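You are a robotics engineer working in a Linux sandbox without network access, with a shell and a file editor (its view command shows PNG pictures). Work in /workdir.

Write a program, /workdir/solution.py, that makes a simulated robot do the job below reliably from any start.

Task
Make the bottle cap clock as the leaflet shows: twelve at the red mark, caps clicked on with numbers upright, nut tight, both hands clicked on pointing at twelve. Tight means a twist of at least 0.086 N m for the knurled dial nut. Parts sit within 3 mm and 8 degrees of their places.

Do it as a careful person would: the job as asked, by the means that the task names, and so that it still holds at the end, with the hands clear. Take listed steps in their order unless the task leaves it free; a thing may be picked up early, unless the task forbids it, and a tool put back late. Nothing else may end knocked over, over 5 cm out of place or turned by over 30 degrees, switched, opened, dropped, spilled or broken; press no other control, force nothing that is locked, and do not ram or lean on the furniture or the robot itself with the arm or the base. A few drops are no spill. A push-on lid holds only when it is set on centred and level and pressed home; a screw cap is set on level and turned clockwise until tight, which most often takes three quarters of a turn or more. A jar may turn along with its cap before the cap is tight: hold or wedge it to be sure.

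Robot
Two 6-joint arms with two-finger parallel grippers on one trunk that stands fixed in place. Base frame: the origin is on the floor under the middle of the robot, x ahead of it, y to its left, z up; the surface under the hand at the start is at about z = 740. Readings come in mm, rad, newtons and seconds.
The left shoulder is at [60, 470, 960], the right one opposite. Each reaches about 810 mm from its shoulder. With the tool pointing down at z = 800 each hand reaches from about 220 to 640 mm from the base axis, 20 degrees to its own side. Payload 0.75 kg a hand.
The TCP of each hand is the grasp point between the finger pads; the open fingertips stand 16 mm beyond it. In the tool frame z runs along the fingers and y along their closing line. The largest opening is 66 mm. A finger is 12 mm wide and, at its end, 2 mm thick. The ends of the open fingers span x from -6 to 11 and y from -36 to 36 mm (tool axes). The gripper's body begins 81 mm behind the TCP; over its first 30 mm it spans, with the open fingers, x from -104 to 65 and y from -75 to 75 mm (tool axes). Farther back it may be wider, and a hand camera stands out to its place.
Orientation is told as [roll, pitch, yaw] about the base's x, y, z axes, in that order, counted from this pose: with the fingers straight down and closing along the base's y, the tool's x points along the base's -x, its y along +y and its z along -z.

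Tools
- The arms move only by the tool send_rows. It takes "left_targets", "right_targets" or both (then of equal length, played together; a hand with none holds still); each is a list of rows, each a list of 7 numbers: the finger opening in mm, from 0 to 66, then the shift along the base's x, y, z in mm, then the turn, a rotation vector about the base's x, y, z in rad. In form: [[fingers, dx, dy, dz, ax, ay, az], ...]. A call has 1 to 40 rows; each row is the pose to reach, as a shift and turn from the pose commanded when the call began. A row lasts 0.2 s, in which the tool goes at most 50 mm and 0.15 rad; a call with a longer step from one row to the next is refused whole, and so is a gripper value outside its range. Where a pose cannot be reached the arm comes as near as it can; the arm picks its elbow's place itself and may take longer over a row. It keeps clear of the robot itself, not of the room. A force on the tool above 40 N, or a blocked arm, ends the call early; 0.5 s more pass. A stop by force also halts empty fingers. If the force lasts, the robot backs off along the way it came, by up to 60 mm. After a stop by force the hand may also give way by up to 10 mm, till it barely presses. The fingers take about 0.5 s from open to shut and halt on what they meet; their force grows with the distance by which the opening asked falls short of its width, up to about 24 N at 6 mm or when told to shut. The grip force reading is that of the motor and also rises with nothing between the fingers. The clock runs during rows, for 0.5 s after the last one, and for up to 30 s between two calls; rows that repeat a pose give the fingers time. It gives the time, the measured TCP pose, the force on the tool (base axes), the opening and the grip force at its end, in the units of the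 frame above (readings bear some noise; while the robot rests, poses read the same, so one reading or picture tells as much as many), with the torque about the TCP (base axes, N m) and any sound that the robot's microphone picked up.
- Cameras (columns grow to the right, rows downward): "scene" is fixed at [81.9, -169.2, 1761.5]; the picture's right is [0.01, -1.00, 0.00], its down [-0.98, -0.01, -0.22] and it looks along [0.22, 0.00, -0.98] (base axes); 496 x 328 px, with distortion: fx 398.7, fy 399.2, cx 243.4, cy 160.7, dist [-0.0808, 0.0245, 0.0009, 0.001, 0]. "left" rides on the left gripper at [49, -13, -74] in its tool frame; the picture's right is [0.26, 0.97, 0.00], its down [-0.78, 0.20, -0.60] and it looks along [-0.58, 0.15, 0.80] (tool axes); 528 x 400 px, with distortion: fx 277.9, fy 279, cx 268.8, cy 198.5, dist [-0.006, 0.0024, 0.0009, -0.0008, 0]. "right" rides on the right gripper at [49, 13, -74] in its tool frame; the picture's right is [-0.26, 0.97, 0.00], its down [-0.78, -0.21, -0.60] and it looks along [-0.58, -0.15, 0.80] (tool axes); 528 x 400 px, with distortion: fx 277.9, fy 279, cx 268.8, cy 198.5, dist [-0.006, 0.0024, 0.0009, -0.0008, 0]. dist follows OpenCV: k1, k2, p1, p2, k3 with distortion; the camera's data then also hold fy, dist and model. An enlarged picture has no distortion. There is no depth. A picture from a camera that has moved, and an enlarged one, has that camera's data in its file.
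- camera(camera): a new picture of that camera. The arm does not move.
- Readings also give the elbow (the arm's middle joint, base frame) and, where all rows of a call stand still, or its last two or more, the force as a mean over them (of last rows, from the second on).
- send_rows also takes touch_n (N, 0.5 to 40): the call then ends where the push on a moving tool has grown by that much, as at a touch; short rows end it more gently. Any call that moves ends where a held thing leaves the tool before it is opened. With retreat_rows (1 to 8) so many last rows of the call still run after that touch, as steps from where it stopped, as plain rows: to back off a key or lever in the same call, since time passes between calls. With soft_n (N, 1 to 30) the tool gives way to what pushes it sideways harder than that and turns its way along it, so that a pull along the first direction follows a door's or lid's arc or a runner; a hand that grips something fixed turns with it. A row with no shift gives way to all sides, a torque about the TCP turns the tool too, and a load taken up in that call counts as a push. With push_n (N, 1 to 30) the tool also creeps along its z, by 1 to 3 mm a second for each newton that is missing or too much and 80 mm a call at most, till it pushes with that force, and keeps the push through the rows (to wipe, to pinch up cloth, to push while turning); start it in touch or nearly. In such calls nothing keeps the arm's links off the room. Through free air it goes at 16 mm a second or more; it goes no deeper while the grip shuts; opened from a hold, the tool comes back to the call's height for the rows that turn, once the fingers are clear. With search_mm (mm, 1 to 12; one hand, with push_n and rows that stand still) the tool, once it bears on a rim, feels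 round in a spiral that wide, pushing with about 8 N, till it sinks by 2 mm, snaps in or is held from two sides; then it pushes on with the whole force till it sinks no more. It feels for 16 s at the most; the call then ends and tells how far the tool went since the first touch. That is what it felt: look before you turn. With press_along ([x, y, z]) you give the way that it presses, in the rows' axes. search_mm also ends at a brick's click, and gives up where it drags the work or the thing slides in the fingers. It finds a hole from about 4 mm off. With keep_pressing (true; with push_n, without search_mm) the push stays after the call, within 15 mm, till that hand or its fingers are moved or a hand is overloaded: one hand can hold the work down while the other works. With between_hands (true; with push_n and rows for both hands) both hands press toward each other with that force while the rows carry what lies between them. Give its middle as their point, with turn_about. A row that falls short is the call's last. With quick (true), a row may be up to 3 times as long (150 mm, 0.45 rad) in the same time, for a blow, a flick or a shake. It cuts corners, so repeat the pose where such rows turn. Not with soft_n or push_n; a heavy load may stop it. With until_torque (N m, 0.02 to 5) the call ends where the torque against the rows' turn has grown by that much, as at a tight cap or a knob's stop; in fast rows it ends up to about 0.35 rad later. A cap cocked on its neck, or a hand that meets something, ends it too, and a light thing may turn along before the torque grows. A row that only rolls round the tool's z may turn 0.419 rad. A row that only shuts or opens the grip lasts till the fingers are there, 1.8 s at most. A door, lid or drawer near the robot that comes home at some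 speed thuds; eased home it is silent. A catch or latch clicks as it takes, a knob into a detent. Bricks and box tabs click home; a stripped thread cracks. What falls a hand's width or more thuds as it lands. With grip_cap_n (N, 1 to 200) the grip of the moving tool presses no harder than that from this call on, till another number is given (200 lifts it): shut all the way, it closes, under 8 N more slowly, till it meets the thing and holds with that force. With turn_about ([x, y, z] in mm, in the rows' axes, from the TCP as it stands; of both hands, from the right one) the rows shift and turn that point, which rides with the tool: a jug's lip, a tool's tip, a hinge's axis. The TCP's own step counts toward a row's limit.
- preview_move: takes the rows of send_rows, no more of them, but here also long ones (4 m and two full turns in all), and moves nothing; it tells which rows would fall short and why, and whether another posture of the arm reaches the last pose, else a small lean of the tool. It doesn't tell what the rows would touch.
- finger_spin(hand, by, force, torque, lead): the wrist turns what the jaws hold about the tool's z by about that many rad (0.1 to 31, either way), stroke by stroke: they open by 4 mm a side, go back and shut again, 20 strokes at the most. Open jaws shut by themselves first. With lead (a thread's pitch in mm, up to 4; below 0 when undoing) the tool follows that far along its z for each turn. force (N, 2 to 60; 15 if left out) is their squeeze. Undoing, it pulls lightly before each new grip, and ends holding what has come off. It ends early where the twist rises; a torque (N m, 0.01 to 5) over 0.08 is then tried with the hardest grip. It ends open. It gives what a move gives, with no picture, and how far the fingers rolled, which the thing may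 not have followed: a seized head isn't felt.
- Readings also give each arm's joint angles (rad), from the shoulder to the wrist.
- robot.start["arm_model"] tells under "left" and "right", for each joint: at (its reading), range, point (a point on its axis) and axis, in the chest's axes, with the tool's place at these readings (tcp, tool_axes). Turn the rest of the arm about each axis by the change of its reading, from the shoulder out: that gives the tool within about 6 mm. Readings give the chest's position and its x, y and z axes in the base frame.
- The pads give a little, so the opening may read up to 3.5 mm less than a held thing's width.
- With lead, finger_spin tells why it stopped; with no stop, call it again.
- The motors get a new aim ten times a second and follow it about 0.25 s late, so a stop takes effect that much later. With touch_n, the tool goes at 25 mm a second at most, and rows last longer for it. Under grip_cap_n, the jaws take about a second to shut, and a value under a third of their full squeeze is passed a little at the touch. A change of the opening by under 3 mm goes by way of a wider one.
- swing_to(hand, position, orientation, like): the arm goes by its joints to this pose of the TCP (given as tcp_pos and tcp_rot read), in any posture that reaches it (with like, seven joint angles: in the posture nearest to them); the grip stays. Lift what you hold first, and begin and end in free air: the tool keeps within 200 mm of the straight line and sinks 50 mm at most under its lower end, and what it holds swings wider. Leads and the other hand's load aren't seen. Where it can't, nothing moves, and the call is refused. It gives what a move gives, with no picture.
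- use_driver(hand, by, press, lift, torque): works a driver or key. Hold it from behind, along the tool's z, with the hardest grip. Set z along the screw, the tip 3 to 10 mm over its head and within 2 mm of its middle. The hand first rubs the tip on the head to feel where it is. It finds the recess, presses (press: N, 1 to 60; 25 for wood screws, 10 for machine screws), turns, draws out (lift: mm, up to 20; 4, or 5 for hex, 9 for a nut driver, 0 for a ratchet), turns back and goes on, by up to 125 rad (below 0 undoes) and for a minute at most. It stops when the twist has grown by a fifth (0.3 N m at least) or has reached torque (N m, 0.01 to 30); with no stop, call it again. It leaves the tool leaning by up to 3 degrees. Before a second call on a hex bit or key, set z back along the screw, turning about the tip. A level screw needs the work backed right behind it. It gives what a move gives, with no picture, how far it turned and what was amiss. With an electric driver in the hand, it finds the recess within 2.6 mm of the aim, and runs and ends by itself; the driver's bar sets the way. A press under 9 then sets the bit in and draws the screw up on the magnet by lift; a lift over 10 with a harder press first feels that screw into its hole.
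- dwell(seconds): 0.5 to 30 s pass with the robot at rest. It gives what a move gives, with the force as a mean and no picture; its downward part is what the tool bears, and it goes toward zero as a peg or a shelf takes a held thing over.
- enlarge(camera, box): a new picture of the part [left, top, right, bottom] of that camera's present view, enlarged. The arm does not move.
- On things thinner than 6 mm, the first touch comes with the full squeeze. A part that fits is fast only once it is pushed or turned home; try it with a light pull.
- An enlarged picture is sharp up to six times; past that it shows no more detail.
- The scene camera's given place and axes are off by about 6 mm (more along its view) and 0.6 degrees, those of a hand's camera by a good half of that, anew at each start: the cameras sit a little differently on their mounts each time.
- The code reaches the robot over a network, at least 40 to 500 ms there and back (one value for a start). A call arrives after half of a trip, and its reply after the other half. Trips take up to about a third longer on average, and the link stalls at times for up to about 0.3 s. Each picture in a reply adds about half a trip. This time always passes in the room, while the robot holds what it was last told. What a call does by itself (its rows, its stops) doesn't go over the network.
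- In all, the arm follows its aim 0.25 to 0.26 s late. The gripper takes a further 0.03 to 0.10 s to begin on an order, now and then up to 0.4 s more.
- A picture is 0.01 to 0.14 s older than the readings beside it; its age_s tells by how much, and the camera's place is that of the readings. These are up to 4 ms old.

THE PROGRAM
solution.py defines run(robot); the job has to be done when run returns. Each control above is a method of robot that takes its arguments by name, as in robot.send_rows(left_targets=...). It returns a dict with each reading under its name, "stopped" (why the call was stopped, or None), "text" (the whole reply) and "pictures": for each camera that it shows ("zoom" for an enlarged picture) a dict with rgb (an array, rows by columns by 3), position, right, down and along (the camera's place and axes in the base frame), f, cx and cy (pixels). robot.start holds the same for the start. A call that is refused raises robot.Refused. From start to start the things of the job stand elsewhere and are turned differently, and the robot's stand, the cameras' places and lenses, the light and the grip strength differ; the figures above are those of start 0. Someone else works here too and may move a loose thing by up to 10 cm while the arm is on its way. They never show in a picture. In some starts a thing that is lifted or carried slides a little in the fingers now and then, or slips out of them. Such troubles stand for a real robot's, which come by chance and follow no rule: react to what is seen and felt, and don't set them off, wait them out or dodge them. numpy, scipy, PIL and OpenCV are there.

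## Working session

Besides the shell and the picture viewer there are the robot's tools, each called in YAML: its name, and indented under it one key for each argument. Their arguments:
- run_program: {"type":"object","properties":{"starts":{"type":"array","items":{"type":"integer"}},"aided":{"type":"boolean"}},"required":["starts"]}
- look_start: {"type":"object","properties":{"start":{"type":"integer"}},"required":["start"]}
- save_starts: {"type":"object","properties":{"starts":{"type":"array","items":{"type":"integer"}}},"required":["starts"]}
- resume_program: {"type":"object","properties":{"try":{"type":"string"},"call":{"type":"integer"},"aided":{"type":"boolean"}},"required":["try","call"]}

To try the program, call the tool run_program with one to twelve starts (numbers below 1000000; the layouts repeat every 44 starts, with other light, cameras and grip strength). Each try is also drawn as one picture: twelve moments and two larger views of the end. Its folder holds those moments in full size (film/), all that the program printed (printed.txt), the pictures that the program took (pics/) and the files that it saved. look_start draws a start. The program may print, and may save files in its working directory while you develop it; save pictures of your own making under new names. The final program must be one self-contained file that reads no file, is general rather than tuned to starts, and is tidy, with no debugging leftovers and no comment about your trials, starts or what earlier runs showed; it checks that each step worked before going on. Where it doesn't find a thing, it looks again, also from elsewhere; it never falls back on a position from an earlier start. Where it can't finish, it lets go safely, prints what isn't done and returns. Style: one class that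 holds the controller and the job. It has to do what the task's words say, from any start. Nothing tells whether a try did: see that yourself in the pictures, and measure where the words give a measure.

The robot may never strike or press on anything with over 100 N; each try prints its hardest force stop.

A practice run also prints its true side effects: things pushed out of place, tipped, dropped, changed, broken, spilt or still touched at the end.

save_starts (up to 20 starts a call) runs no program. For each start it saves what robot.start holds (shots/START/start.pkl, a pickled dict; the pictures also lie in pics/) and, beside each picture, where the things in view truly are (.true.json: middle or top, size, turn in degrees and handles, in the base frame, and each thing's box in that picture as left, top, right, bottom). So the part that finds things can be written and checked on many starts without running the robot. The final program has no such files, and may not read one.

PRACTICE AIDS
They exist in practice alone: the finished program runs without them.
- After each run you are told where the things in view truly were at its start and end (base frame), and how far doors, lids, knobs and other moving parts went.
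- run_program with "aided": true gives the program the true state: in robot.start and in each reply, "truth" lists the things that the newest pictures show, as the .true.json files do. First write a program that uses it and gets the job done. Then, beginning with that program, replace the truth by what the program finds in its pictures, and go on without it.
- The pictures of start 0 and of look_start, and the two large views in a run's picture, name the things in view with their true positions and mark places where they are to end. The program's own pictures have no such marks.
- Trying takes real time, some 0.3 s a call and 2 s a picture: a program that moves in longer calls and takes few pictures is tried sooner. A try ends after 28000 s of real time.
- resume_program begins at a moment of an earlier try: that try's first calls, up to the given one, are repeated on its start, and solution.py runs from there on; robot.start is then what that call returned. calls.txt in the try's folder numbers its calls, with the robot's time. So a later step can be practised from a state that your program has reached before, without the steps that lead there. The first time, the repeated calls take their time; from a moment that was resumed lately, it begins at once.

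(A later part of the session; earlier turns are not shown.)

```bash
cd /workdir && cat src/20_vision.py src/30_parts.py
```

```text
# ---------------------------------------------------------------- pictures

COLOURS = {"light": (1 / 3, 1 / 3, 1 / 3), "dark": (-1 / 3, -1 / 3, -1 / 3), "white": (0, 0, 1),
           "wood": (1, 0, -1), "red": (1, -1, 0), "teal": (-1, 1, 0), "yellow": (0, 1, -1),
           "blue": (-1, 0, 1), "not red": (-1, 1, 0)}


def make_view(picture):
    axes = np.array([picture["right"], picture["down"], picture["along"]]).T
    rgb = cv2.GaussianBlur(picture["rgb"].astype(np.float32), (0, 0), 0.7)
    return SimpleNamespace(
        rgb=rgb, logs=np.log(rgb + 10), shape=np.array(rgb.shape[1::-1]), dist=picture.get("dist"),
        focal=np.array([picture["f"], picture.get("fy", picture["f"])]),
        centre=np.array([picture["cx"], picture["cy"]]), hidden=np.zeros(rgb.shape[:2], np.float32),
        pose=pose(picture["position"], Rotation.from_matrix(axes).as_matrix()))


def channel(view, colour):
    """How much of a colour each pixel has; shadows leave the hues nearly unchanged."""
    return view.logs @ np.array(COLOURS[colour], np.float32)


def project(view, points):
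    """Pixels of points given in the camera's frame."""
    flat = points[..., :2] / np.maximum(points[..., 2:], 1)
    if view.dist is not None:
        k, x, y = view.dist, flat[..., 0], flat[..., 1]
        r = np.minimum(x * x + y * y, 2)
        grow = 1 + k[0] * r + k[1] * r * r
        flat = np.stack([x * grow + 2 * k[2] * x * y + k[3] * (r + 2 * x * x),
                         y * grow + 2 * k[3] * x * y + k[2] * (r + 2 * y * y)], -1)
    return flat * view.focal + view.centre


def sample(image, pixels):
    return ndimage.map_coordinates(image, [pixels[..., 1], pixels[..., 0]], order=1, mode="nearest")


def is_seen(view, points, pixels):
    """Which points lie inside the picture and are not hidden by the fingers."""
    inside = ((pixels > 3) & (pixels < view.shape - 4)).all(-1) & (points[..., 2] > 20)
    return inside & (sample(view.hidden, pixels) < 0.5)


def plan_view(view, image, frame, reach, step):
    """An image as it lies on the x-y plane of a frame given in the camera's frame.

    Returns it with x along the rows, the mask of what the picture covers and the grid's ticks.
    """
    ticks = np.arange(-round(reach / step), round(reach / step) + 1) * step
    x, y = np.meshgrid(ticks, ticks, indexing="ij")
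    points = apply(frame, np.stack([x, y, 0 * x], -1))
    pixels = project(view, points).astype(np.float32)
    flat = cv2.remap(image, pixels[..., 0], pixels[..., 1], cv2.INTER_LINEAR,
                     borderMode=cv2.BORDER_REPLICATE)
    return flat, is_seen(view, points, pixels), ticks


# An outline is a list of edges (points, outward normals, colour on the inner side). The colour
# "line" stands for a thin dark stroke, "crease" for a step in brightness that may go either way.

def circle(radius, z, count, middle=(0, 0)):
    angles = np.arange(count) * 2 * np.pi / count
    normals = np.stack([np.cos(angles), np.sin(angles), 0 * angles], 1)
    return normals * radius + [middle[0], middle[1], z], normals


def prism(eye, points, normals, low, high):
    """The silhouette of an upright prism: its foot on the near side, its top on the far one."""
    near = ((eye - points) * normals).sum(1) > 0
    return np.c_[points[:, :2], np.where(near, low, high)], normals


def cylinder(eye, radius, low, high, count, middle=(0, 0)):
    return prism(eye, *circle(radius, 0, count, middle), low, high)


def only(wanted, points, normals):
    return points[wanted], normals[wanted]


def joined(pieces):
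    return [np.vstack(column) for column in zip(*pieces)]


def polygon(corners, z, spacing):
    """Edge points of a counter-clockwise polygon."""
    corners = np.array(corners, float)
    points, normals = [], []
    for a, b in zip(corners, np.roll(corners, -1, 0)):
        count = max(1, round(size(b - a) / spacing))
        for share in (np.arange(count) + 0.5) / count:
            points.append([*(a + (b - a) * share), z])
            normals.append([b[1] - a[1], a[0] - b[0], 0] / np.float64(size(b - a)))
    return np.array(points), np.array(normals)


def find_edges(view, frame, edge, reach):
    """Seeks each point of an edge across its line, up to `reach` pixels from where it is expected.

    Returns the pixels found, the normals in the picture, which points are in view and which
    were found.
    """
    points, normals, colour = edge[:3]
    tangents = edge[3] if len(edge) > 3 else np.cross(normals, UP)
    pixels = project(view, apply(frame, points))
    along = project(view, apply(frame, points + 0.1 * tangents)) - pixels
    along /= np.linalg.norm(along, axis=1, keepdims=True) + 1e-9
    across = along[:, ::-1] * [1, -1]
    outward = project(view, apply(frame, points + 0.1 * normals)) - pixels
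    across *= np.sign((outward * across).sum(1, keepdims=True))
    offsets = np.arange(-reach - 3, reach + 3.01, 0.5)
    grid = (pixels[:, None, None] + offsets[:, None, None] * across[:, None, None]
            + np.array([[-1], [0], [1]]) * along[:, None, None])
    profile = np.stack([sample(view.rgb[..., k], grid).mean(2) for k in range(3)], -1)
    order, gain = (2, 8) if colour == "line" else (1, -2)
    change = (ndimage.gaussian_filter1d(profile, 1.6, axis=1, order=order)
              / (ndimage.gaussian_filter1d(profile, 10, axis=1, mode="nearest") + 10))
    response = gain * change[:, 5:-5] @ COLOURS.get(colour, COLOURS["light"])
    if colour == "crease":
        response = np.abs(response)
    offsets, rows = offsets[5:-5], np.arange(len(points))
    peaks = np.zeros_like(response)
    peaks[:, 1:-1] = response[:, 1:-1] * ((response[:, 1:-1] >= response[:, 2:])
                                          & (response[:, 1:-1] >= response[:, :-2]))
    best = np.clip((peaks * np.exp(-(offsets / reach) ** 2)).argmax(1), 1, len(offsets) - 2)
    before, peak, after = (response[rows, best + k] for k in (-1, 0, 1))
    shift = np.clip((before - after) / np.minimum(before - 2 * peak + after, -1e-9), -1, 1) / 4
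    seen = is_seen(view, apply(frame, points), pixels)
    found = seen & (peaks[rows, best] > 0.025)
    return pixels + (offsets[best] + shift)[:, None] * across, across, seen, found


def fit_outline(view, frame, outline, spread, reaches, pivot=(0, 0, 0), close=0.8):
    """Moves a thing's frame (in the camera's frame) until its outline lies on the picture.

    `outline` is a function of the camera's place in the thing's frame. `spread` tells how far
    the thing may shift and turn about `pivot`, in its own axes. The result holds the frame, the
    share and number of points within `close` pixels of an edge, and the covariance left.
    """
    spread, x = np.asarray(spread, float), np.zeros(6)

    def moved(six):
        return frame @ pose(pivot) @ nudge(six * spread) @ pose(-np.asarray(pivot, float))

    for reach in reaches:
        edges = outline(invert(moved(x))[:3, 3])
        parts = [(edge[0], *find_edges(view, moved(x), edge, reach)) for edge in edges]
        points, pixels, across, seen, found = (np.concatenate(column) for column in zip(*parts))
        points, pixels, across = points[found], pixels[found], across[found]

        def misfit(six):
            return ((project(view, apply(moved(six), points)) - pixels) * across).sum(1)

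        scale = max(0.4 * reach, close)
        for _ in range(3):
            errors, slope = slopes(misfit, x, 1e-4)
            weights = 1 / (1 + (errors / scale) ** 2) ** 2 / scale ** 2
            normal = slope.T @ (slope * weights[:, None]) + np.eye(6)
            x = x - np.linalg.solve(normal, slope.T @ (weights * errors) + x)
    hits = np.zeros(len(seen), bool)
    hits[found] = np.abs(misfit(x)) < close
    groups = np.split(np.arange(len(seen)), np.cumsum([len(edge[0]) for edge in edges])[:-1])
    return SimpleNamespace(
        frame=moved(x), hits=int(hits.sum()), share=hits.sum() / max(seen.sum(), 1),
        counts=[(int(hits[g].sum()), int(seen[g].sum())) for g in groups],
        covariance=np.linalg.inv(normal) * np.outer(spread, spread))


def match_outline(view, frame, outline, reach, step, yaws, count):
    """The frames on a frame's x-y plane at which an outline best meets the picture, best first."""
    eye = invert(frame)[:3, 3]
    half = int(np.linalg.norm(np.vstack([edge[0] for edge in outline(eye)]), axis=1).max() / step) + 8
    rises, scores = {}, []
    for yaw in yaws:
        score = total = 0
        for points, normals, colour in outline(eye @ about_z(yaw)):
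            if colour not in COLOURS:
                continue
            if colour not in rises:
                flat, covered, ticks = plan_view(view, channel(view, colour), frame, reach + half * step, step)
                rise = np.array(np.gradient(cv2.GaussianBlur(flat, (0, 0), 1.2)))
                rises[colour] = rise / (np.hypot(*rise) + 0.06) * covered
            points, normals = points @ about_z(yaw).T, normals @ about_z(yaw).T
            flat = points + (eye - points) * points[:, 2:] / (points[:, 2:] - eye[2])
            cells = tuple(np.clip(np.round(flat[:, :2] / step).astype(int) + half, 0, 2 * half).T)
            for axis in (0, 1):
                stencil = np.zeros((2 * half + 1,) * 2, np.float32)
                np.add.at(stencil, cells, -normals[:, axis])
                score = score + cv2.matchTemplate(rises[colour][axis], stencil, cv2.TM_CCORR)
            total += len(points)
        scores.append(score / total)
    best, ticks = np.max(scores, 0), ticks[half:-half]
    peaks = np.argwhere((best == ndimage.maximum_filter(best, 15)) & (best > 0.15))
    return [frame @ pose([ticks[i], ticks[j], 0], about_z(yaws[np.argmax([s[i, j] for s in scores])]))
            for i, j in peaks[np.argsort(-best[tuple(peaks.T)])[:count]]]


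# ---------------------------------------------------------------- the dial

DIAL_RADIUS, PEG_RING, PEG_RADIUS, PEG_HEIGHT = 120.0, 95.0, 12.5, 2.7
RED_MARK = [(73.6, 0), (50.2, 12.3), (50.2, -12.3)]
FLOWERS = (("red", (-44, 0), 8), ("teal", (-40, 20), 5), ("teal", (-40, -20), 5))


def peg_place(hour):
    return about_z(-hour * np.pi / 6)[:, 0] * PEG_RING


def rim_edge():
    return (*circle(DIAL_RADIUS, 0, 120), "white")


def peg_edge(eye, hours):
    pegs = [cylinder(eye, PEG_RADIUS, 0, PEG_HEIGHT, 20, peg_place(hour)) for hour in hours]
    return (*joined(pegs), "wood")


def tick_edges():
    strokes = [(minute, radius) for minute in range(1, 60)
               for radius in ((69.5, 71.5) if minute % 5 else (64.5, 68, 71.5))]
    turns = np.array([about_z(-minute * np.pi / 30) for minute, _ in strokes])
    radii = np.array([[radius] for _, radius in strokes])
    inner, outward = circle(63, 0, 12)
    ends = np.vstack([inner[1:], outward[1:] * 73]), np.vstack([-outward[1:], outward[1:]])
    return [(turns[:, :, 0] * radii, turns[:, :, 1], "line"), (*ends, "dark")]


def dial_outline(bare_hours, fine=True):
    """The dial's outline with the pegs that have no cap yet."""
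    fixed = [rim_edge(), (*polygon(RED_MARK, 0, 4), "red")] + (tick_edges() if fine else [])
    return lambda eye: fixed + ([peg_edge(eye, bare_hours)] if bare_hours else [])


def dial_middles(view, level):
    """Where the white disc's middle may lie on a level frame, by letting its rim vote."""
    step = 2.0
    white = cv2.GaussianBlur(channel(view, "white"), (0, 0), 1.0)
    flat, covered, ticks = plan_view(view, white, level, 330, step)
    rise = np.stack(np.gradient(cv2.GaussianBlur(flat, (0, 0), 1.0)), -1)
    steep = np.linalg.norm(rise, axis=-1)
    cells = np.argwhere(covered & (steep > 0.04))
    strength = np.minimum(steep[tuple(cells.T)], 0.12)
    towards = rise[tuple(cells.T)] / steep[tuple(cells.T)][:, None]
    sectors = (np.arctan2(towards[:, 1], towards[:, 0]) / np.pi * 12 + 12).astype(int) % 24
    votes = np.zeros((24, *flat.shape), np.float32)
    targets = np.round(cells + towards * DIAL_RADIUS / step).astype(int)
    inside = ((targets >= 0) & (targets < len(ticks))).all(1)
    np.add.at(votes, (sectors[inside], *targets[inside].T), strength[inside])
    score = sum(np.sqrt(np.maximum(cv2.GaussianBlur(layer, (0, 0), 3.5), 0)) for layer in votes)
    peaks = np.argwhere(score == ndimage.maximum_filter(score, 15))
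    return [ticks[peak] for peak in peaks[np.argsort(-score[tuple(peaks.T)])[:3]]]


def dial_yaw(view, frame):
    """The turn about the dial's axis that brings the red mark and the flowers onto their colours."""
    angles = np.arange(180) * np.pi / 90
    score = np.zeros(len(angles))
    for colour, middle, radius in FLOWERS + (("red", (57, 0), 6),):
        image = channel(view, colour)
        face = np.median(sample(image, project(view, apply(frame, circle(25, 0, 30)[0]))))
        points = np.vstack([circle(r, 0, 8, middle)[0] for r in (radius / 2, radius)])
        for k, angle in enumerate(angles):
            turned = apply(frame, points @ about_z(angle).T)
            pixels = project(view, turned)
            excess = np.clip(sample(image, pixels) - face - 0.15, 0, 0.4)
            score[k] += (excess * is_seen(view, turned, pixels)).mean() * radius
    return angles[score.argmax()]


def seek_dial(view, level, bare_hours, spread):
    """Finds the dial anywhere near a level frame at the height of its face. None if not there."""
    fits = []
    for middle in dial_middles(view, level):
        frame = level @ pose([*middle, 0])
        round_only = np.array(spread) * [1, 1, 1, 1, 1, 0] + [10, 10, 0, 0, 0, 1e-6]
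        frame = fit_outline(view, frame, lambda eye: [rim_edge()], round_only, (20, 12, 8, 4)).frame
        frame = frame @ pose(rotation=about_z(dial_yaw(view, frame)))
        free = np.array(spread) + [5, 5, 0, 0, 0, 0.1]
        frame = fit_outline(view, frame, dial_outline(bare_hours, False), free, (12, 8, 6, 4)).frame
        fits.append(fit_outline(view, frame, dial_outline(bare_hours), free, (3, 2, 2)))
        if is_dial(fits[-1]) and fits[-1].counts[1][0] >= 6:
            return fits[-1]
    return None


def is_dial(fit):
    """Whether a fit of the dial's outline is borne out by enough of its rim, ticks and pegs."""
    return fit.hits >= 50 and fit.share > 0.5


# --------------------------------------------------------------- the parts

# The printed digits 0 to 9 as polygons in twentieths of a mm; holes follow after a slash.
DIGITS = (
    "-112,-3 -109,-24 -103,-38 -95,-50 -78,-64 -46,-77 -16,-81 20,-82 62,-78 87,-70 103,-62 116,-50 124,-38 "
    "130,-20 132,2 129,23 122,40 111,55 95,66 75,74 48,80 -8,81 -49,75 -71,67 -88,56 -100,44 -106,31 "
    "-111,16 / -73,-6 -71,12 -63,22 -47,29 -18,33 29,34 68,29 87,19 93,2 90,-14 82,-24 63,-31 34,-34 "
    "-15,-34 -48,-29 -63,-23 -69,-15",
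    "-108,-87 -74,-86 -74,-33 127,-33 126,12 88,70 51,70 86,14 -74,14 -74,72 -108,72",
    "-107,85 -107,-77 -68,-77 -68,24 -67,30 -58,25 -44,13 4,-45 24,-61 41,-70 61,-74 86,-71 105,-61 120,-43 "
    "129,-13 128,27 116,56 96,73 76,81 63,83 60,38 77,32 87,24 92,12 93,-2 89,-14 82,-22 72,-26 58,-27 "
    "46,-23 29,-11 -19,44 -49,71 -74,85",
    "-108,-9 -104,-34 -95,-53 -83,-67 -64,-78 -36,-82 -13,-75 5,-58 15,-30 26,-54 39,-67 55,-74 77,-75 "
    "102,-68 120,-49 131,-21 132,15 125,43 111,64 90,78 67,84 64,38 83,31 90,22 94,9 93,-10 84,-23 69,-28 "
    "57,-27 47,-24 39,-17 34,-5 32,27 -5,28 -6,-6 -13,-23 -27,-32 -40,-33 -54,-30 -63,-23 -69,-14 -71,8 "
    "-64,26 -54,35 -37,41 -41,89 -75,77 -95,56 -107,27",
    "-106,-66 -57,-66 -56,-97 -22,-97 -23,-66 128,-65 128,-14 -22,84 -57,85 -57,-21 -105,-21 / -22,46 "
    "81,-21 -22,-21",
    "-99,-43 -81,-66 -58,-80 -34,-85 -11,-84 6,-80 19,-74 33,-63 43,-49 49,-32 52,-1 39,31 92,27 96,25 "
    "96,-71 129,-71 129,69 0,76 0,34 14,13 14,-11 7,-24 -3,-32 -16,-37 -35,-37 -55,-31 -64,-22 -69,-11 "
    "-71,4 -67,21 -58,31 -42,38 -46,84 -64,78 -78,71 -90,59 -99,44 -105,26 -107,-9",
    "-109,-9 -104,-35 -95,-52 -86,-63 -73,-72 -54,-80 -24,-83 -1,-79 16,-71 31,-59 41,-41 45,-20 44,1 38,18 "
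    "22,36 46,34 69,29 82,21 90,11 94,0 92,-15 86,-25 72,-33 78,-77 106,-64 122,-48 129,-27 131,1 128,20 "
    "120,38 107,53 93,63 75,72 45,80 -7,82 -48,76 -71,66 -86,55 -96,44 -104,28 -108,11 / -73,-9 -73,5 "
    "-66,18 -52,28 -36,32 -19,33 -4,28 6,17 11,4 10,-11 4,-23 -6,-31 -21,-35 -41,-35 -58,-30 -68,-21",
    "-107,48 -107,9 -106,0 -66,-3 -20,-16 27,-38 89,-77 127,-76 126,83 92,83 87,80 88,-24 86,-32 29,6 "
    "-20,32 -64,45 -94,49",
    "-108,-13 -102,-39 -93,-58 -80,-71 -60,-81 -31,-83 -7,-75 8,-61 18,-37 29,-58 43,-70 63,-77 85,-76 "
    "106,-67 117,-55 125,-41 132,-12 131,21 126,40 117,56 105,68 90,76 69,79 49,75 30,61 18,39 8,61 -6,75 "
    "-26,83 -54,83 -79,73 -96,54 -107,25 / 36,-13 33,-3 35,14 42,24 51,29 63,32 81,31 92,25 99,16 101,3 "
    "99,-13 92,-23 83,-28 69,-30 53,-29 42,-23 / -75,-14 -77,4 -74,16 -69,26 -58,34 -41,37 -21,35 -8,29 "
    "0,17 3,4 1,-15 -7,-27 -16,-33 -30,-36 -54,-34 -67,-27",
    "-108,-1 -104,-22 -96,-39 -83,-54 -69,-63 -50,-72 -23,-79 29,-81 71,-75 94,-66 109,-56 121,-42 129,-25 "
    "133,8 125,42 111,63 96,73 80,80 52,83 25,79 6,71 -9,59 -18,44 -23,23 -22,3 -15,-18 0,-35 -23,-34 "
    "-45,-28 -59,-20 -68,-8 -70,3 -69,18 -62,28 -47,36 -53,79 -79,69 -97,51 -106,29 / 11,-2 12,12 17,23 "
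    "30,32 47,36 65,35 81,30 91,21 97,7 94,-11 85,-22 73,-28 54,-32 37,-31 23,-24 15,-14",
)
UNDERLINE = [(-8.28, -3.76), (-7.07, -3.76), (-7.07, 3.76), (-8.28, 3.76)]
CAP_COLOURS = ("red", "teal", "yellow")
TEETH = 21


def number_edge(hour):
    """The edge of the number that is printed on a cap."""
    text = str(hour)
    scale, shifts = (1, [(0, 0)]) if len(text) == 1 else (0.845, [(0.2, 4), (0.2, -4)])
    shapes = [UNDERLINE] if hour in (6, 9) else []
    for digit, shift in zip(text, shifts):
        for shape in DIGITS[int(digit)].split("/"):
            shapes.append(np.array([corner.split(",") for corner in shape.split()], float) * scale / 20 + shift)
    return (*joined(polygon(shape, 0, 0.8) for shape in shapes), "dark" if hour % 3 == 2 else "light")


def cap_outline(hour):
    """A cap's number, the shoulder on its far side and the teeth on its near side."""
    phases = (np.arange(TEETH)[:, None] + [-0.25, -0.125, 0.125, 0.25]).ravel() * 2 * np.pi
    outward = np.array([about_z(phase / TEETH - np.pi / 2)[:, 0] for phase in phases])
    radii = 15.2 + 0.92 * np.cos(phases)[:, None]
    teeth = outward * radii - 6 * UP
    flanks = outward + np.cross(UP, outward) * 0.92 * TEETH * np.sin(phases)[:, None] / radii
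    flanks /= np.linalg.norm(flanks, axis=1, keepdims=True)
    shoulder, number, colour = circle(13.38, -0.7, 60), number_edge(hour), CAP_COLOURS[hour % 3]
    return lambda eye: [number, (*only(shoulder[1] @ eye < -0.4 * eye[2], *shoulder), colour),
                        (*only(outward @ eye > -0.1 * eye[2], teeth, flanks), colour)]


def washer_outline(eye):
    points, normals = circle(4.3, 0, 24)
    return [(*cylinder(eye, 8, -1.5, 0, 48), "yellow"), (*prism(eye, points, -normals, -1.5, 0), "yellow")]


def nut_outline(eye):
    return [(*cylinder(eye, 9.9, -5.6, -0.4, 60), "yellow"), (*circle(4.9, 0, 30), "crease")]


def hand_outline(colour, hole, tail, waist, point):
    """A clock hand: a round hub with a hole, and a blade given by three corners of one side."""
    side = [(-20, tail), (-7, 4), (7, 4), waist, (point, 0.5)]
    points, normals = polygon([(x, -y) for x, y in side] + side[::-1], 0, 1.5)
    blade = only(np.abs(points[:, 0]) > 10, points, normals)
    points, normals = circle(8, 0, 48)
    hub = only(np.abs(points[:, 1]) > 5.5, points, normals)
    return lambda eye: [(*prism(eye, *blade, -5.5, -2), colour), (*prism(eye, *hub, -5.5, 0), colour),
                        (*circle(hole, 0, 20), "crease")]


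def make_parts():
    """The parts in the leaflet's order.

    `seat` is the place in the dial's frame, and `lips` are the heights over it at which the
    part has to find its way onto a peg or a step of the shaft.
    """
    def part(name, kind, colour, outline, radius, height, seat, lips, hour=None):
        return SimpleNamespace(name=name, kind=kind, colour=colour, outline=outline, radius=radius,
                               height=height, seat=pose(seat), lips=lips, hour=hour, pose=None, done=False)

    caps = [part(f"cap {hour}", "cap", CAP_COLOURS[hour % 3], cap_outline(hour), 15.7, 6,
                 peg_place(hour) + 6 * UP, [PEG_HEIGHT], hour) for hour in [12, *range(1, 12)]]
    return caps + [
        part("washer", "washer", "yellow", washer_outline, 8, 1.5, 1.5 * UP, [21.5, 9.5]),
        part("nut", "nut", "yellow", nut_outline, 10, 6, 7.5 * UP, [20, 8]),
        part("hour hand", "hand", "dark", hand_outline("dark", 2.8, 5.2, (32, 7.3), 51.8), 8, 5.5, 15 * UP, [12, 6]),
        part("minute hand", "hand", "blue", hand_outline("blue", 1.9, 5.4, (46, 5.7), 73.8), 8, 5.5, 21 * UP, [6])]


def is_round(part):
    return part.kind in ("washer", "nut")


def fit_part(view, part, frame, shift, tilt):
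    """Fits a part's outline from a frame that may be off by about so much. None if it is not borne out."""
    scale = view.focal[0] / frame[2, 3]
    spread = [shift, shift, 2 * shift, tilt, tilt, 1e-6 if is_round(part) else 0.05]
    reaches = [max(2.0, round(scale * width)) for width in (1.6, 1.2, 0.8, 0.4, 0.25, 0.2)]
    close = max(0.7, scale * (0.3 if part.kind == "nut" else 0.15))
    fit = fit_outline(view, frame, part.outline, spread, reaches, close=close)
    hits, seen = fit.counts[0]
    whole = len(part.outline(invert(fit.frame)[:3, 3])[0][0])
    return fit if hits > 0.4 * whole and hits > (0.8 if part.hour else 0.65) * seen and fit.share > 0.55 else None


def seek_part(view, part, frame, reach, turned=np.pi, tilt=0.005):
    """Finds a part within `reach` of a frame's origin, on or near its x-y plane. None if not there."""
    def yaws(step):
        return [0] if is_round(part) else np.arange(-round(turned / step), round(turned / step) + 1) * step

    if part.kind == "hand":
        starts = match_outline(view, frame, part.outline, reach, 1.0, yaws(0.035), 2)
    else:
        disc = [(*circle(part.radius - 0.5, -part.height / 2, 40), part.colour)]
        starts = [start for middle in match_outline(view, frame, lambda eye: disc, reach, 1.2, [0], 6)
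                  for start in match_outline(view, middle, part.outline, 5, 0.5, yaws(0.1), 1)]
    fits = [fit for fit in (fit_part(view, part, start, 3, tilt) for start in starts) if fit]
    return max(fits, key=lambda fit: fit.share, default=None)
```

```bash
cd /workdir && cat src/40_fingers.py src/50_ctl.py
```

```text
# ------------------------------------------------------------- the fingers

TIP_Z = 13.05                    # the fingertips' end, in the tool's frame
TIP_NEAR, TIP_FAR = 8.9, -1.0    # its corners toward the camera and away from it
TOUCH_Z = 14.5                   # where their pads end
TIP = np.array([(TIP_NEAR + TIP_FAR) / 2, 0, TIP_Z])


def finger_edge(opening):
    """The fingertips' silhouette as the hand's own camera sees it, in the tool's frame."""
    points, normals, tangents = [], [], []
    for side in (-1, 1):
        y = side * (opening / 2 - 0.17)
        near, far = np.array([TIP_NEAR, y, TIP_Z]), np.array([TIP_FAR, y, TIP_Z])
        back = near + [0, side * 1.43, 0]
        for start, run, normal in ((near, far - near, [0, -side, 0]),
                                   (far, np.array([-5.2, side * 1.46, -14]), [0, -side, 0]),
                                   (back, np.array([1.6, side * 10.4, -14]), [1, 0, 1])):
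            for share in np.linspace(0.1, 0.9, 10):
                points.append(start + run * share)
                normals.append(normal)
                tangents.append(run / size(run))
    return np.array(points), np.array(normals, float), "dark", np.array(tangents)


def finger_mask(view, mount, opening):
    """The part of a hand camera's picture that its own fingers cover."""
    mask = np.zeros(view.rgb.shape[:2], np.float32)
    for side in (-1, 1):
        corners = [(x, side * (opening / 2 + y), TIP_Z - back)
                   for back, xs, ys in ((-0.7, (-1.8, 9.7), (-0.8, 2.2)), (55, (-20, 17), (2, 43)))
                   for x in xs for y in ys]
        pixels = project(view, apply(invert(mount), corners))
        cv2.fillConvexPoly(mask, cv2.convexHull(np.round(pixels).astype(np.int32)), 1)
    return mask


def gripper_points(opening, mount):
    """Points all over the fingers, and round the camera and the gripper's body, in the tool's frame."""
    fingers = [(x, side * (opening / 2 + y), TOUCH_Z - back)
               for side in (-1, 1) for back in (0, 4, 8, 13, 19, 27, 36, 48)
               for x in np.linspace(TIP_FAR - 0.37 * back, TIP_NEAR + 0.12 * back, 4)
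               for y in np.linspace(0, 2 + 0.74 * back, 3)]
    across = np.linspace(-25, 25, 9)
    camera = apply(mount, [(x, y, z) for x in across for y in across if 25 in (abs(x), abs(y)) for z in (3, -25)])
    body = [(x, y, -81) for x in (-104, 65) for y in np.linspace(-75, 75, 21)]
    return np.vstack([fingers, camera, body])


def grip_for(part, heading, lean):
    """The tool's pose in a part's frame, with the fingertips' lower corner just above its underside."""
    slant = np.clip(lean / 0.3, -1, 1)
    touch = np.array([TIP[0] + 2.5 * slant, 0, TOUCH_Z])
    depth = part.height - 1.2 - 2.5 * abs(np.sin(lean)) if part.kind != "washer" else 3.5
    return tool_pose(-UP * depth, heading, lean, touch)


# ------------------------------------------------------- controller and job

FACE_Z = 775.0                                           # the dial's face, until it is measured
STIFFNESS = np.array([240, 240, 240, 70, 80, 40]) * 1e3  # N mm per rad
SAG = 2500 / STIFFNESS                                   # rad per unit of weight_on_joints
DEAD_BAND = np.array([5, 10, 6, 3.5, 3, 4.5]) * 1e-3     # friction, as an angle of the command
ROW_SHIFT, ROW_TURN = 45.0, 0.14
CLEAR = 40                                               # height over the face for moving about
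VIEW_POINT = np.array([-14.0, 0, 105])                   # well in sight, in the tool's frame

# The estimate holds 18 errors an arm (joint zeros, sag under weight, camera mount) and the dial.
ARM_ERRORS = np.array([0.035] * 6 + [0.001, 0.01, 0.02, 0.02, 0.02, 0.001] + [4] * 3 + [0.006] * 3)
DIAL = slice(36, 40)


class Setback(Exception):
    """A step did not work out; it may be tried again after a new look."""


class ClockBuilder:
    def __init__(self, robot):
        self.robot = robot
        start = robot.start
        self.arms = [make_arm(name, start["arm_model"][name], np.array(start["chest position"]))
                     for name in ("left", "right")]
        self.estimate = np.zeros(40)
        self.covariance = np.diag(np.r_[ARM_ERRORS, ARM_ERRORS, 100, 100, 3, 1] ** 2)
        self.heard = ""
        self.take_readings(start)
        for index, arm in enumerate(self.arms):
            arm.errors = slice(18 * index, 18 * index + 18)
            arm.lens = make_view(start["pictures"][arm.name])
            arm.command = forward(arm, arm.q)[0]
            arm.nominal_mount = invert(arm.command) @ arm.lens.pose
            arm.bias, arm.band = np.zeros(6), DEAD_BAND.copy()
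            arm.opening, arm.in_step, arm.parked, arm.sights = 66.0, False, False, []
        self.parts = make_parts()
        self.dial_known = False

    # ---- readings and the arms' true poses

    def take_readings(self, reply):
        """Sharpens the noisy joint angles with the tool's pose, and keeps what was heard."""
        self.reply = reply
        self.heard += "".join(line for line in reply.get("text", "").splitlines() if line.startswith("heard"))
        for arm in self.arms:
            q = np.array(reply[f"{arm.name}_joint angles"])[TURNING_JOINTS] * arm.signs
            tool = forward(arm, q)[0]
            rotation = Rotation.from_euler("xyz", reply[f"{arm.name}_tcp_rot"]).as_matrix() @ TOOL_DOWN
            weights = np.array([10] * 3 + [1500] * 3)
            error = np.r_[reply[f"{arm.name}_tcp_pos"] - tool[:3, 3], turn_vector(rotation @ tool[:3, :3].T)]
            slope = jacobian(arm, q) * weights[:, None]
            arm.q = q + np.linalg.solve(slope.T @ slope + 1e6 * np.eye(6), slope.T @ (error * weights))
            arm.width = reply[f"{arm.name}_gripper_width"]
        return reply

    def joint_errors(self, arm, q, estimate=None):
        errors = (self.estimate if estimate is None else estimate)[arm.errors]
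        return errors[:6] + errors[6:12] * weight_on_joints(arm, q)

    def tool(self, arm, q=None, estimate=None):
        """Where the tool truly is at these joint readings."""
        q = arm.q if q is None else q
        return forward(arm, q + self.joint_errors(arm, q, estimate))[0]

    def mount(self, arm, estimate=None):
        """The camera's pose in the tool's frame."""
        return arm.nominal_mount @ nudge((self.estimate if estimate is None else estimate)[arm.errors][12:])

    def dial(self, estimate=None):
        x, y, z, yaw = (self.estimate if estimate is None else estimate)[DIAL]
        return pose([x, y, FACE_Z + z], about_z(yaw))

    def joints_for(self, arm, tool):
        """The joint readings at which the tool truly has this pose, or None."""
        q = backward(arm, tool)
        return None if q is None else q - self.joint_errors(arm, q)

    def strain(self, arm, tool):
        """How near a pose is to the arm's limits: 0 is at ease, from 1 on it is not to be used."""
        q = self.joints_for(arm, tool)
        if q is None:
            return np.inf
        return max(0, (q[1] - 0.95) / 0.17, (0.9 - q[2]) / 0.35, (q[2] - 2.3) / 0.3, (0.55 - q[4]) / 0.3,
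                   (q[4] - 1.8) / 0.3, (abs(q[3]) - 0.8) / 0.6, (abs(q[5]) - 2.2) / 0.6)

    def learn(self, misfit, noise):
        """Corrects the estimate so that `misfit`, a function of it, comes to zero."""
        x = self.estimate
        for _ in range(3):
            error, slope = slopes(misfit, x, 1e-5)
            gain = self.covariance @ slope.T @ np.linalg.inv(slope @ self.covariance @ slope.T + noise)
            x = self.estimate - gain @ (error + slope @ (self.estimate - x))
        self.estimate = x
        self.covariance = self.covariance - gain @ slope @ self.covariance

    # ---- moving

    def aim(self, arm, q):
        """The joint command that holds the arm at these readings against its weight."""
        return q + arm.bias - SAG * weight_on_joints(arm, q)

    def load(self, arm, force, point):
        """How far the joint commands must lie beyond a contact to press on it with a force."""
        return jacobian(arm, arm.q, point)[:3].T @ force / STIFFNESS

    def send(self, arm, commands, opening=None, **options):
        """Plays joint commands, one a row; steps that are too long are split."""
        if opening is not None:
            arm.opening = float(np.clip(opening, 0, 66))
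        poses, last = [], arm.command
        for q in commands:
            goal = forward(arm, np.clip(q, arm.limits[:, 0] + 0.005, arm.limits[:, 1] - 0.005))[0]
            step = np.r_[goal[:3, 3] - last[:3, 3], turn_vector(goal[:3, :3] @ last[:3, :3].T)]
            count = int(max(size(step[:3]) / ROW_SHIFT, size(step[3:]) / ROW_TURN)) + 1
            poses += [pose(last[:3, 3] + step[:3] * k / count, turn(step[3:] * k / count) @ last[:3, :3])
                      for k in range(1, count + 1)]
            last = goal
        for first in range(0, len(poses), 40):
            batch = poses[first:first + 40]
            rows = [[arm.opening, *(goal[:3, 3] - arm.command[:3, 3]).tolist(),
                     *turn_vector(goal[:3, :3] @ arm.command[:3, :3].T).tolist()] for goal in batch]
            reply = self.take_readings(self.robot.send_rows(**{f"{arm.name}_targets": rows}, **options))
            arm.command = batch[-1]
            if reply["stopped"] or "out of reach" in reply["text"]:
                self.lose_step(arm)
                raise Setback(reply["stopped"] or f"the {arm.name} arm fell short")

    def lose_step(self, arm):
        """Notes that the robot has changed the arm's command by itself."""
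        arm.command, arm.in_step = forward(arm, self.aim(arm, arm.q))[0], False

    def get_in_step(self, arm):
        """Gives the arm an absolute command, so that the shifts of later rows are exact. In free air."""
        arm.bias[:] = 0
        tool = forward(arm, self.aim(arm, arm.q))[0]
        like = np.zeros(7)
        like[TURNING_JOINTS] = arm.q * arm.signs
        angles = Rotation.from_matrix(tool[:3, :3] @ TOOL_DOWN).as_euler("xyz")
        self.take_readings(self.robot.swing_to(hand=arm.name, position=tool[:3, 3].tolist(),
                                               orientation=angles.tolist(), like=like.tolist()))
        arm.command, arm.in_step = tool, True

    def path(self, arm, goals, speed):
        """Joint readings along straight lines through tool poses, one a row, easing in and out."""
        path = [arm.q]
        for goal in goals:
            first, last = path[-1], self.joints_for(arm, goal)
            if last is None:
                raise Setback(f"the {arm.name} arm cannot reach {goal[:3, 3].round()}")
            start = self.tool(arm, first)[:3, 3]
            count = int(max(size(goal[:3, 3] - start) / (0.2 * speed), np.abs(last - first).max() / 0.1)) + 2
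            for share in np.arange(1, count + 1) / count:
                share -= 0.5 * np.sin(2 * np.pi * share) / (2 * np.pi)
                q = first + (last - first) * share
                on_line = self.joints_for(arm, pose(start + (goal[:3, 3] - start) * share, self.tool(arm, q)[:3, :3]))
                path.append(q if on_line is None or np.abs(on_line - q).max() > 0.5 else on_line)
        return np.array(path[1:])

    def follow(self, arm, path, opening=None, free=True):
        """Follows joint readings, leading each joint by its friction; in free air it learns from the miss."""
        start = arm.q
        steps = np.diff(np.vstack([start, path]), axis=0)
        lead = np.clip(steps * len(path) / 0.0015, -1, 1)
        commands = [self.aim(arm, q) + way * arm.band for q, way in zip(path, lead)]
        self.send(arm, commands + [commands[-1], self.aim(arm, path[-1])], opening)
        if free:
            miss, travel = path[-1] - arm.q, np.abs(path[-1] - start)
            stuck = np.abs(arm.q - start) < 0.0007
            miss = np.clip(miss + stuck * lead[-1] * 0.0015, -0.012, 0.012) * (travel > 0.0012)
            arm.bias += miss * np.where(travel > 0.03, 0.5, 0.3)
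            arm.band = np.clip(arm.band + 0.15 * miss * lead[-1], 0.3 * DEAD_BAND, 2.2 * DEAD_BAND)

    def glide(self, arm, *goals, speed=150, opening=None, free=True):
        self.follow(arm, self.path(arm, goals, speed), opening, free)

    def lifted(self, tool):
        """A tool pose raised, if need be, so that the fingertips pass over the clock."""
        return raised(tool, max(0, self.dial()[2, 3] + CLEAR - apply(tool, TIP)[2]))

    def travel(self, arm, goal, opening=None):
        """Goes up, across and down to a tool pose, after the other arm has made room."""
        for other in self.arms:
            if other is not arm and not other.parked:
                self.park(other)
        self.rise(arm)
        arm.parked = False
        over = self.lifted(goal)
        self.glide(arm, *([over, goal] if over[2, 3] > goal[2, 3] + 1 else [goal]), opening=opening)

    def rise(self, arm):
        tool = self.tool(arm)
        if self.lifted(tool)[2, 3] > tool[2, 3] + 4:
            self.glide(arm, self.lifted(tool), speed=80, free=False)
        if not arm.in_step:
            self.get_in_step(arm)

    def park(self, arm):
        self.rise(arm)
        self.glide(arm, tool_pose([340, 400 * arm.side, 920], 0, 0, TIP))
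        arm.parked = True

    def settle(self, arm, goal, point, across, upward, tries=12):
        """Brings a point of the tool within `across` and `upward` of where a tool pose has it.

        The shoulder and elbow move in coarse jerks, so the wrist alone does the last millimetres.
        """
        for attempt in range(tries + 1):
            tool = self.tool(arm)
            shift = apply(goal, point) - apply(tool, point)
            twist = turn_vector(goal[:3, :3] @ tool[:3, :3].T)
            coarse = abs(shift[2]) > upward or size(shift[:2]) > 3 or size(twist[:2]) > 0.025
            if not coarse and size(shift[:2]) < across and abs(twist[2]) < 0.02:
                return True
            if attempt == tries:
                return False
            weights = np.array([1, 1, 1 if coarse else 0.1, 60, 60, 60])
            moving = np.array([coarse] * 3 + [True] * 3)
            for _ in range(2):
                slope = jacobian(arm, arm.q, point) * weights[:, None] * moving
                step = np.linalg.solve(slope.T @ slope + 400 * np.eye(6), slope.T @ (np.r_[shift, twist] * weights))
                moving &= np.abs(step) > [0.002, 0.001, 0.003, 0.0005, 0.0005, 0.008]
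            self.follow(arm, np.array([arm.q + step * moving]))

    def set_fingers(self, arm, opening, **options):
        rows = 2 + int(abs(opening - arm.width) / 30)
        self.send(arm, [self.aim(arm, arm.q)] * rows, opening, **options)

    # ---- looking

    def look(self, arm, place=None, radius=0):
        """A picture of the hand's camera, enlarged to a radius round a place if one is given."""
        if place is None:
            picture = self.robot.camera(camera=arm.name)["pictures"][arm.name]
        else:
            point = apply(invert(self.tool(arm) @ self.mount(arm)), place)
            height = np.clip(radius * arm.lens.focal[1] / point[2], 34, arm.lens.shape[1] / 2)
            half = arm.lens.shape / arm.lens.shape[1] * height
            middle = np.clip(project(arm.lens, point), half, arm.lens.shape - half)
            box = np.round(np.r_[middle - half, middle + half]).astype(int).tolist()
            picture = self.robot.enlarge(camera=arm.name, box=box)["pictures"]["zoom"]
        view = make_view(picture)
        q = backward(arm, view.pose @ invert(arm.nominal_mount))
        if q is not None and np.abs(q - arm.q).max() < 0.05:
            arm.q = q
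        view.q = arm.q
        view.hidden = finger_mask(view, self.mount(arm), arm.width)
        return view

    def camera(self, arm, view, estimate=None):
        """Where the hand's camera truly was for a picture."""
        return self.tool(arm, view.q, estimate) @ self.mount(arm, estimate)

    def learn_from_fingers(self, arm):
        """Finds where the camera sits on the hand from its own fingertips. Over the bright dial."""
        view = self.look(arm, apply(self.tool(arm), TIP), arm.width / 2 + 6)
        view.hidden *= 0
        edge = finger_edge(arm.width)
        fit = fit_outline(view, invert(self.mount(arm)), lambda eye: [edge], [3, 3, 3, 1e-3, 1e-3, 1e-3],
                          (30, 16, 8, 4, 2, 2), TIP)
        if fit.share < 0.6:
            return False
        seen = apply(fit.frame, TIP)
        self.learn(lambda estimate: apply(self.mount(arm, estimate), seen) - TIP, np.eye(3) * 0.25 ** 2)
        return True

    def dial_misfit(self, arm, view, frame, estimate=None):
        """How far the dial of the estimate lies from a frame fitted in a picture, near the fingertips."""
        pivot = apply(invert(frame) @ invert(self.mount(arm)), TIP)
        gap = invert(frame) @ invert(self.camera(arm, view, estimate)) @ self.dial(estimate)
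        return np.r_[apply(gap, pivot) - pivot, turn_vector(gap[:3, :3])]

    def see_dial(self, arm):
        """Fits the dial in a new picture and learns from it. Gives its pose as seen from here, or None."""
        view = self.look(arm)
        bare = [part.hour for part in self.parts if part.hour and not part.done]
        expected = invert(self.camera(arm, view)) @ self.dial()
        fit = fit_outline(view, expected, dial_outline(bare), [5, 5, 5, 0.03, 0.03, 0.03], (8, 6, 4, 3, 2, 2))
        if not (self.dial_known and is_dial(fit)):
            under = invert(self.camera(arm, view)) @ pose([*apply(self.tool(arm), VIEW_POINT)[:2], self.dial()[2, 3]])
            fit = seek_dial(view, under, bare, [3, 3, 10, 0.06, 0.06, 0.01])
            if fit is None:
                return None

        def misfit(estimate):
            return self.dial_misfit(arm, view, fit.frame, estimate)

        noise = np.diag(np.array([0.4] * 3 + [0.002] * 3) ** 2) * max(1, 250 / fit.hits)
        error, slope = slopes(misfit, self.estimate, 1e-5)
        if not self.dial_known or error @ np.linalg.solve(slope @ self.covariance @ slope.T + noise, error) > 25:
            seen = self.camera(arm, view) @ fit.frame
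            self.estimate[[36, 37, 39]] = *seen[:2, 3], yaw_of(seen)
            self.covariance[[36, 37, 39], [36, 37, 39]] += 100 ** 2, 100 ** 2, 1
            self.dial_known = True
        self.learn(misfit, noise)
        arm.sights.append((view, fit.frame))
        return self.camera(arm, view) @ fit.frame
```

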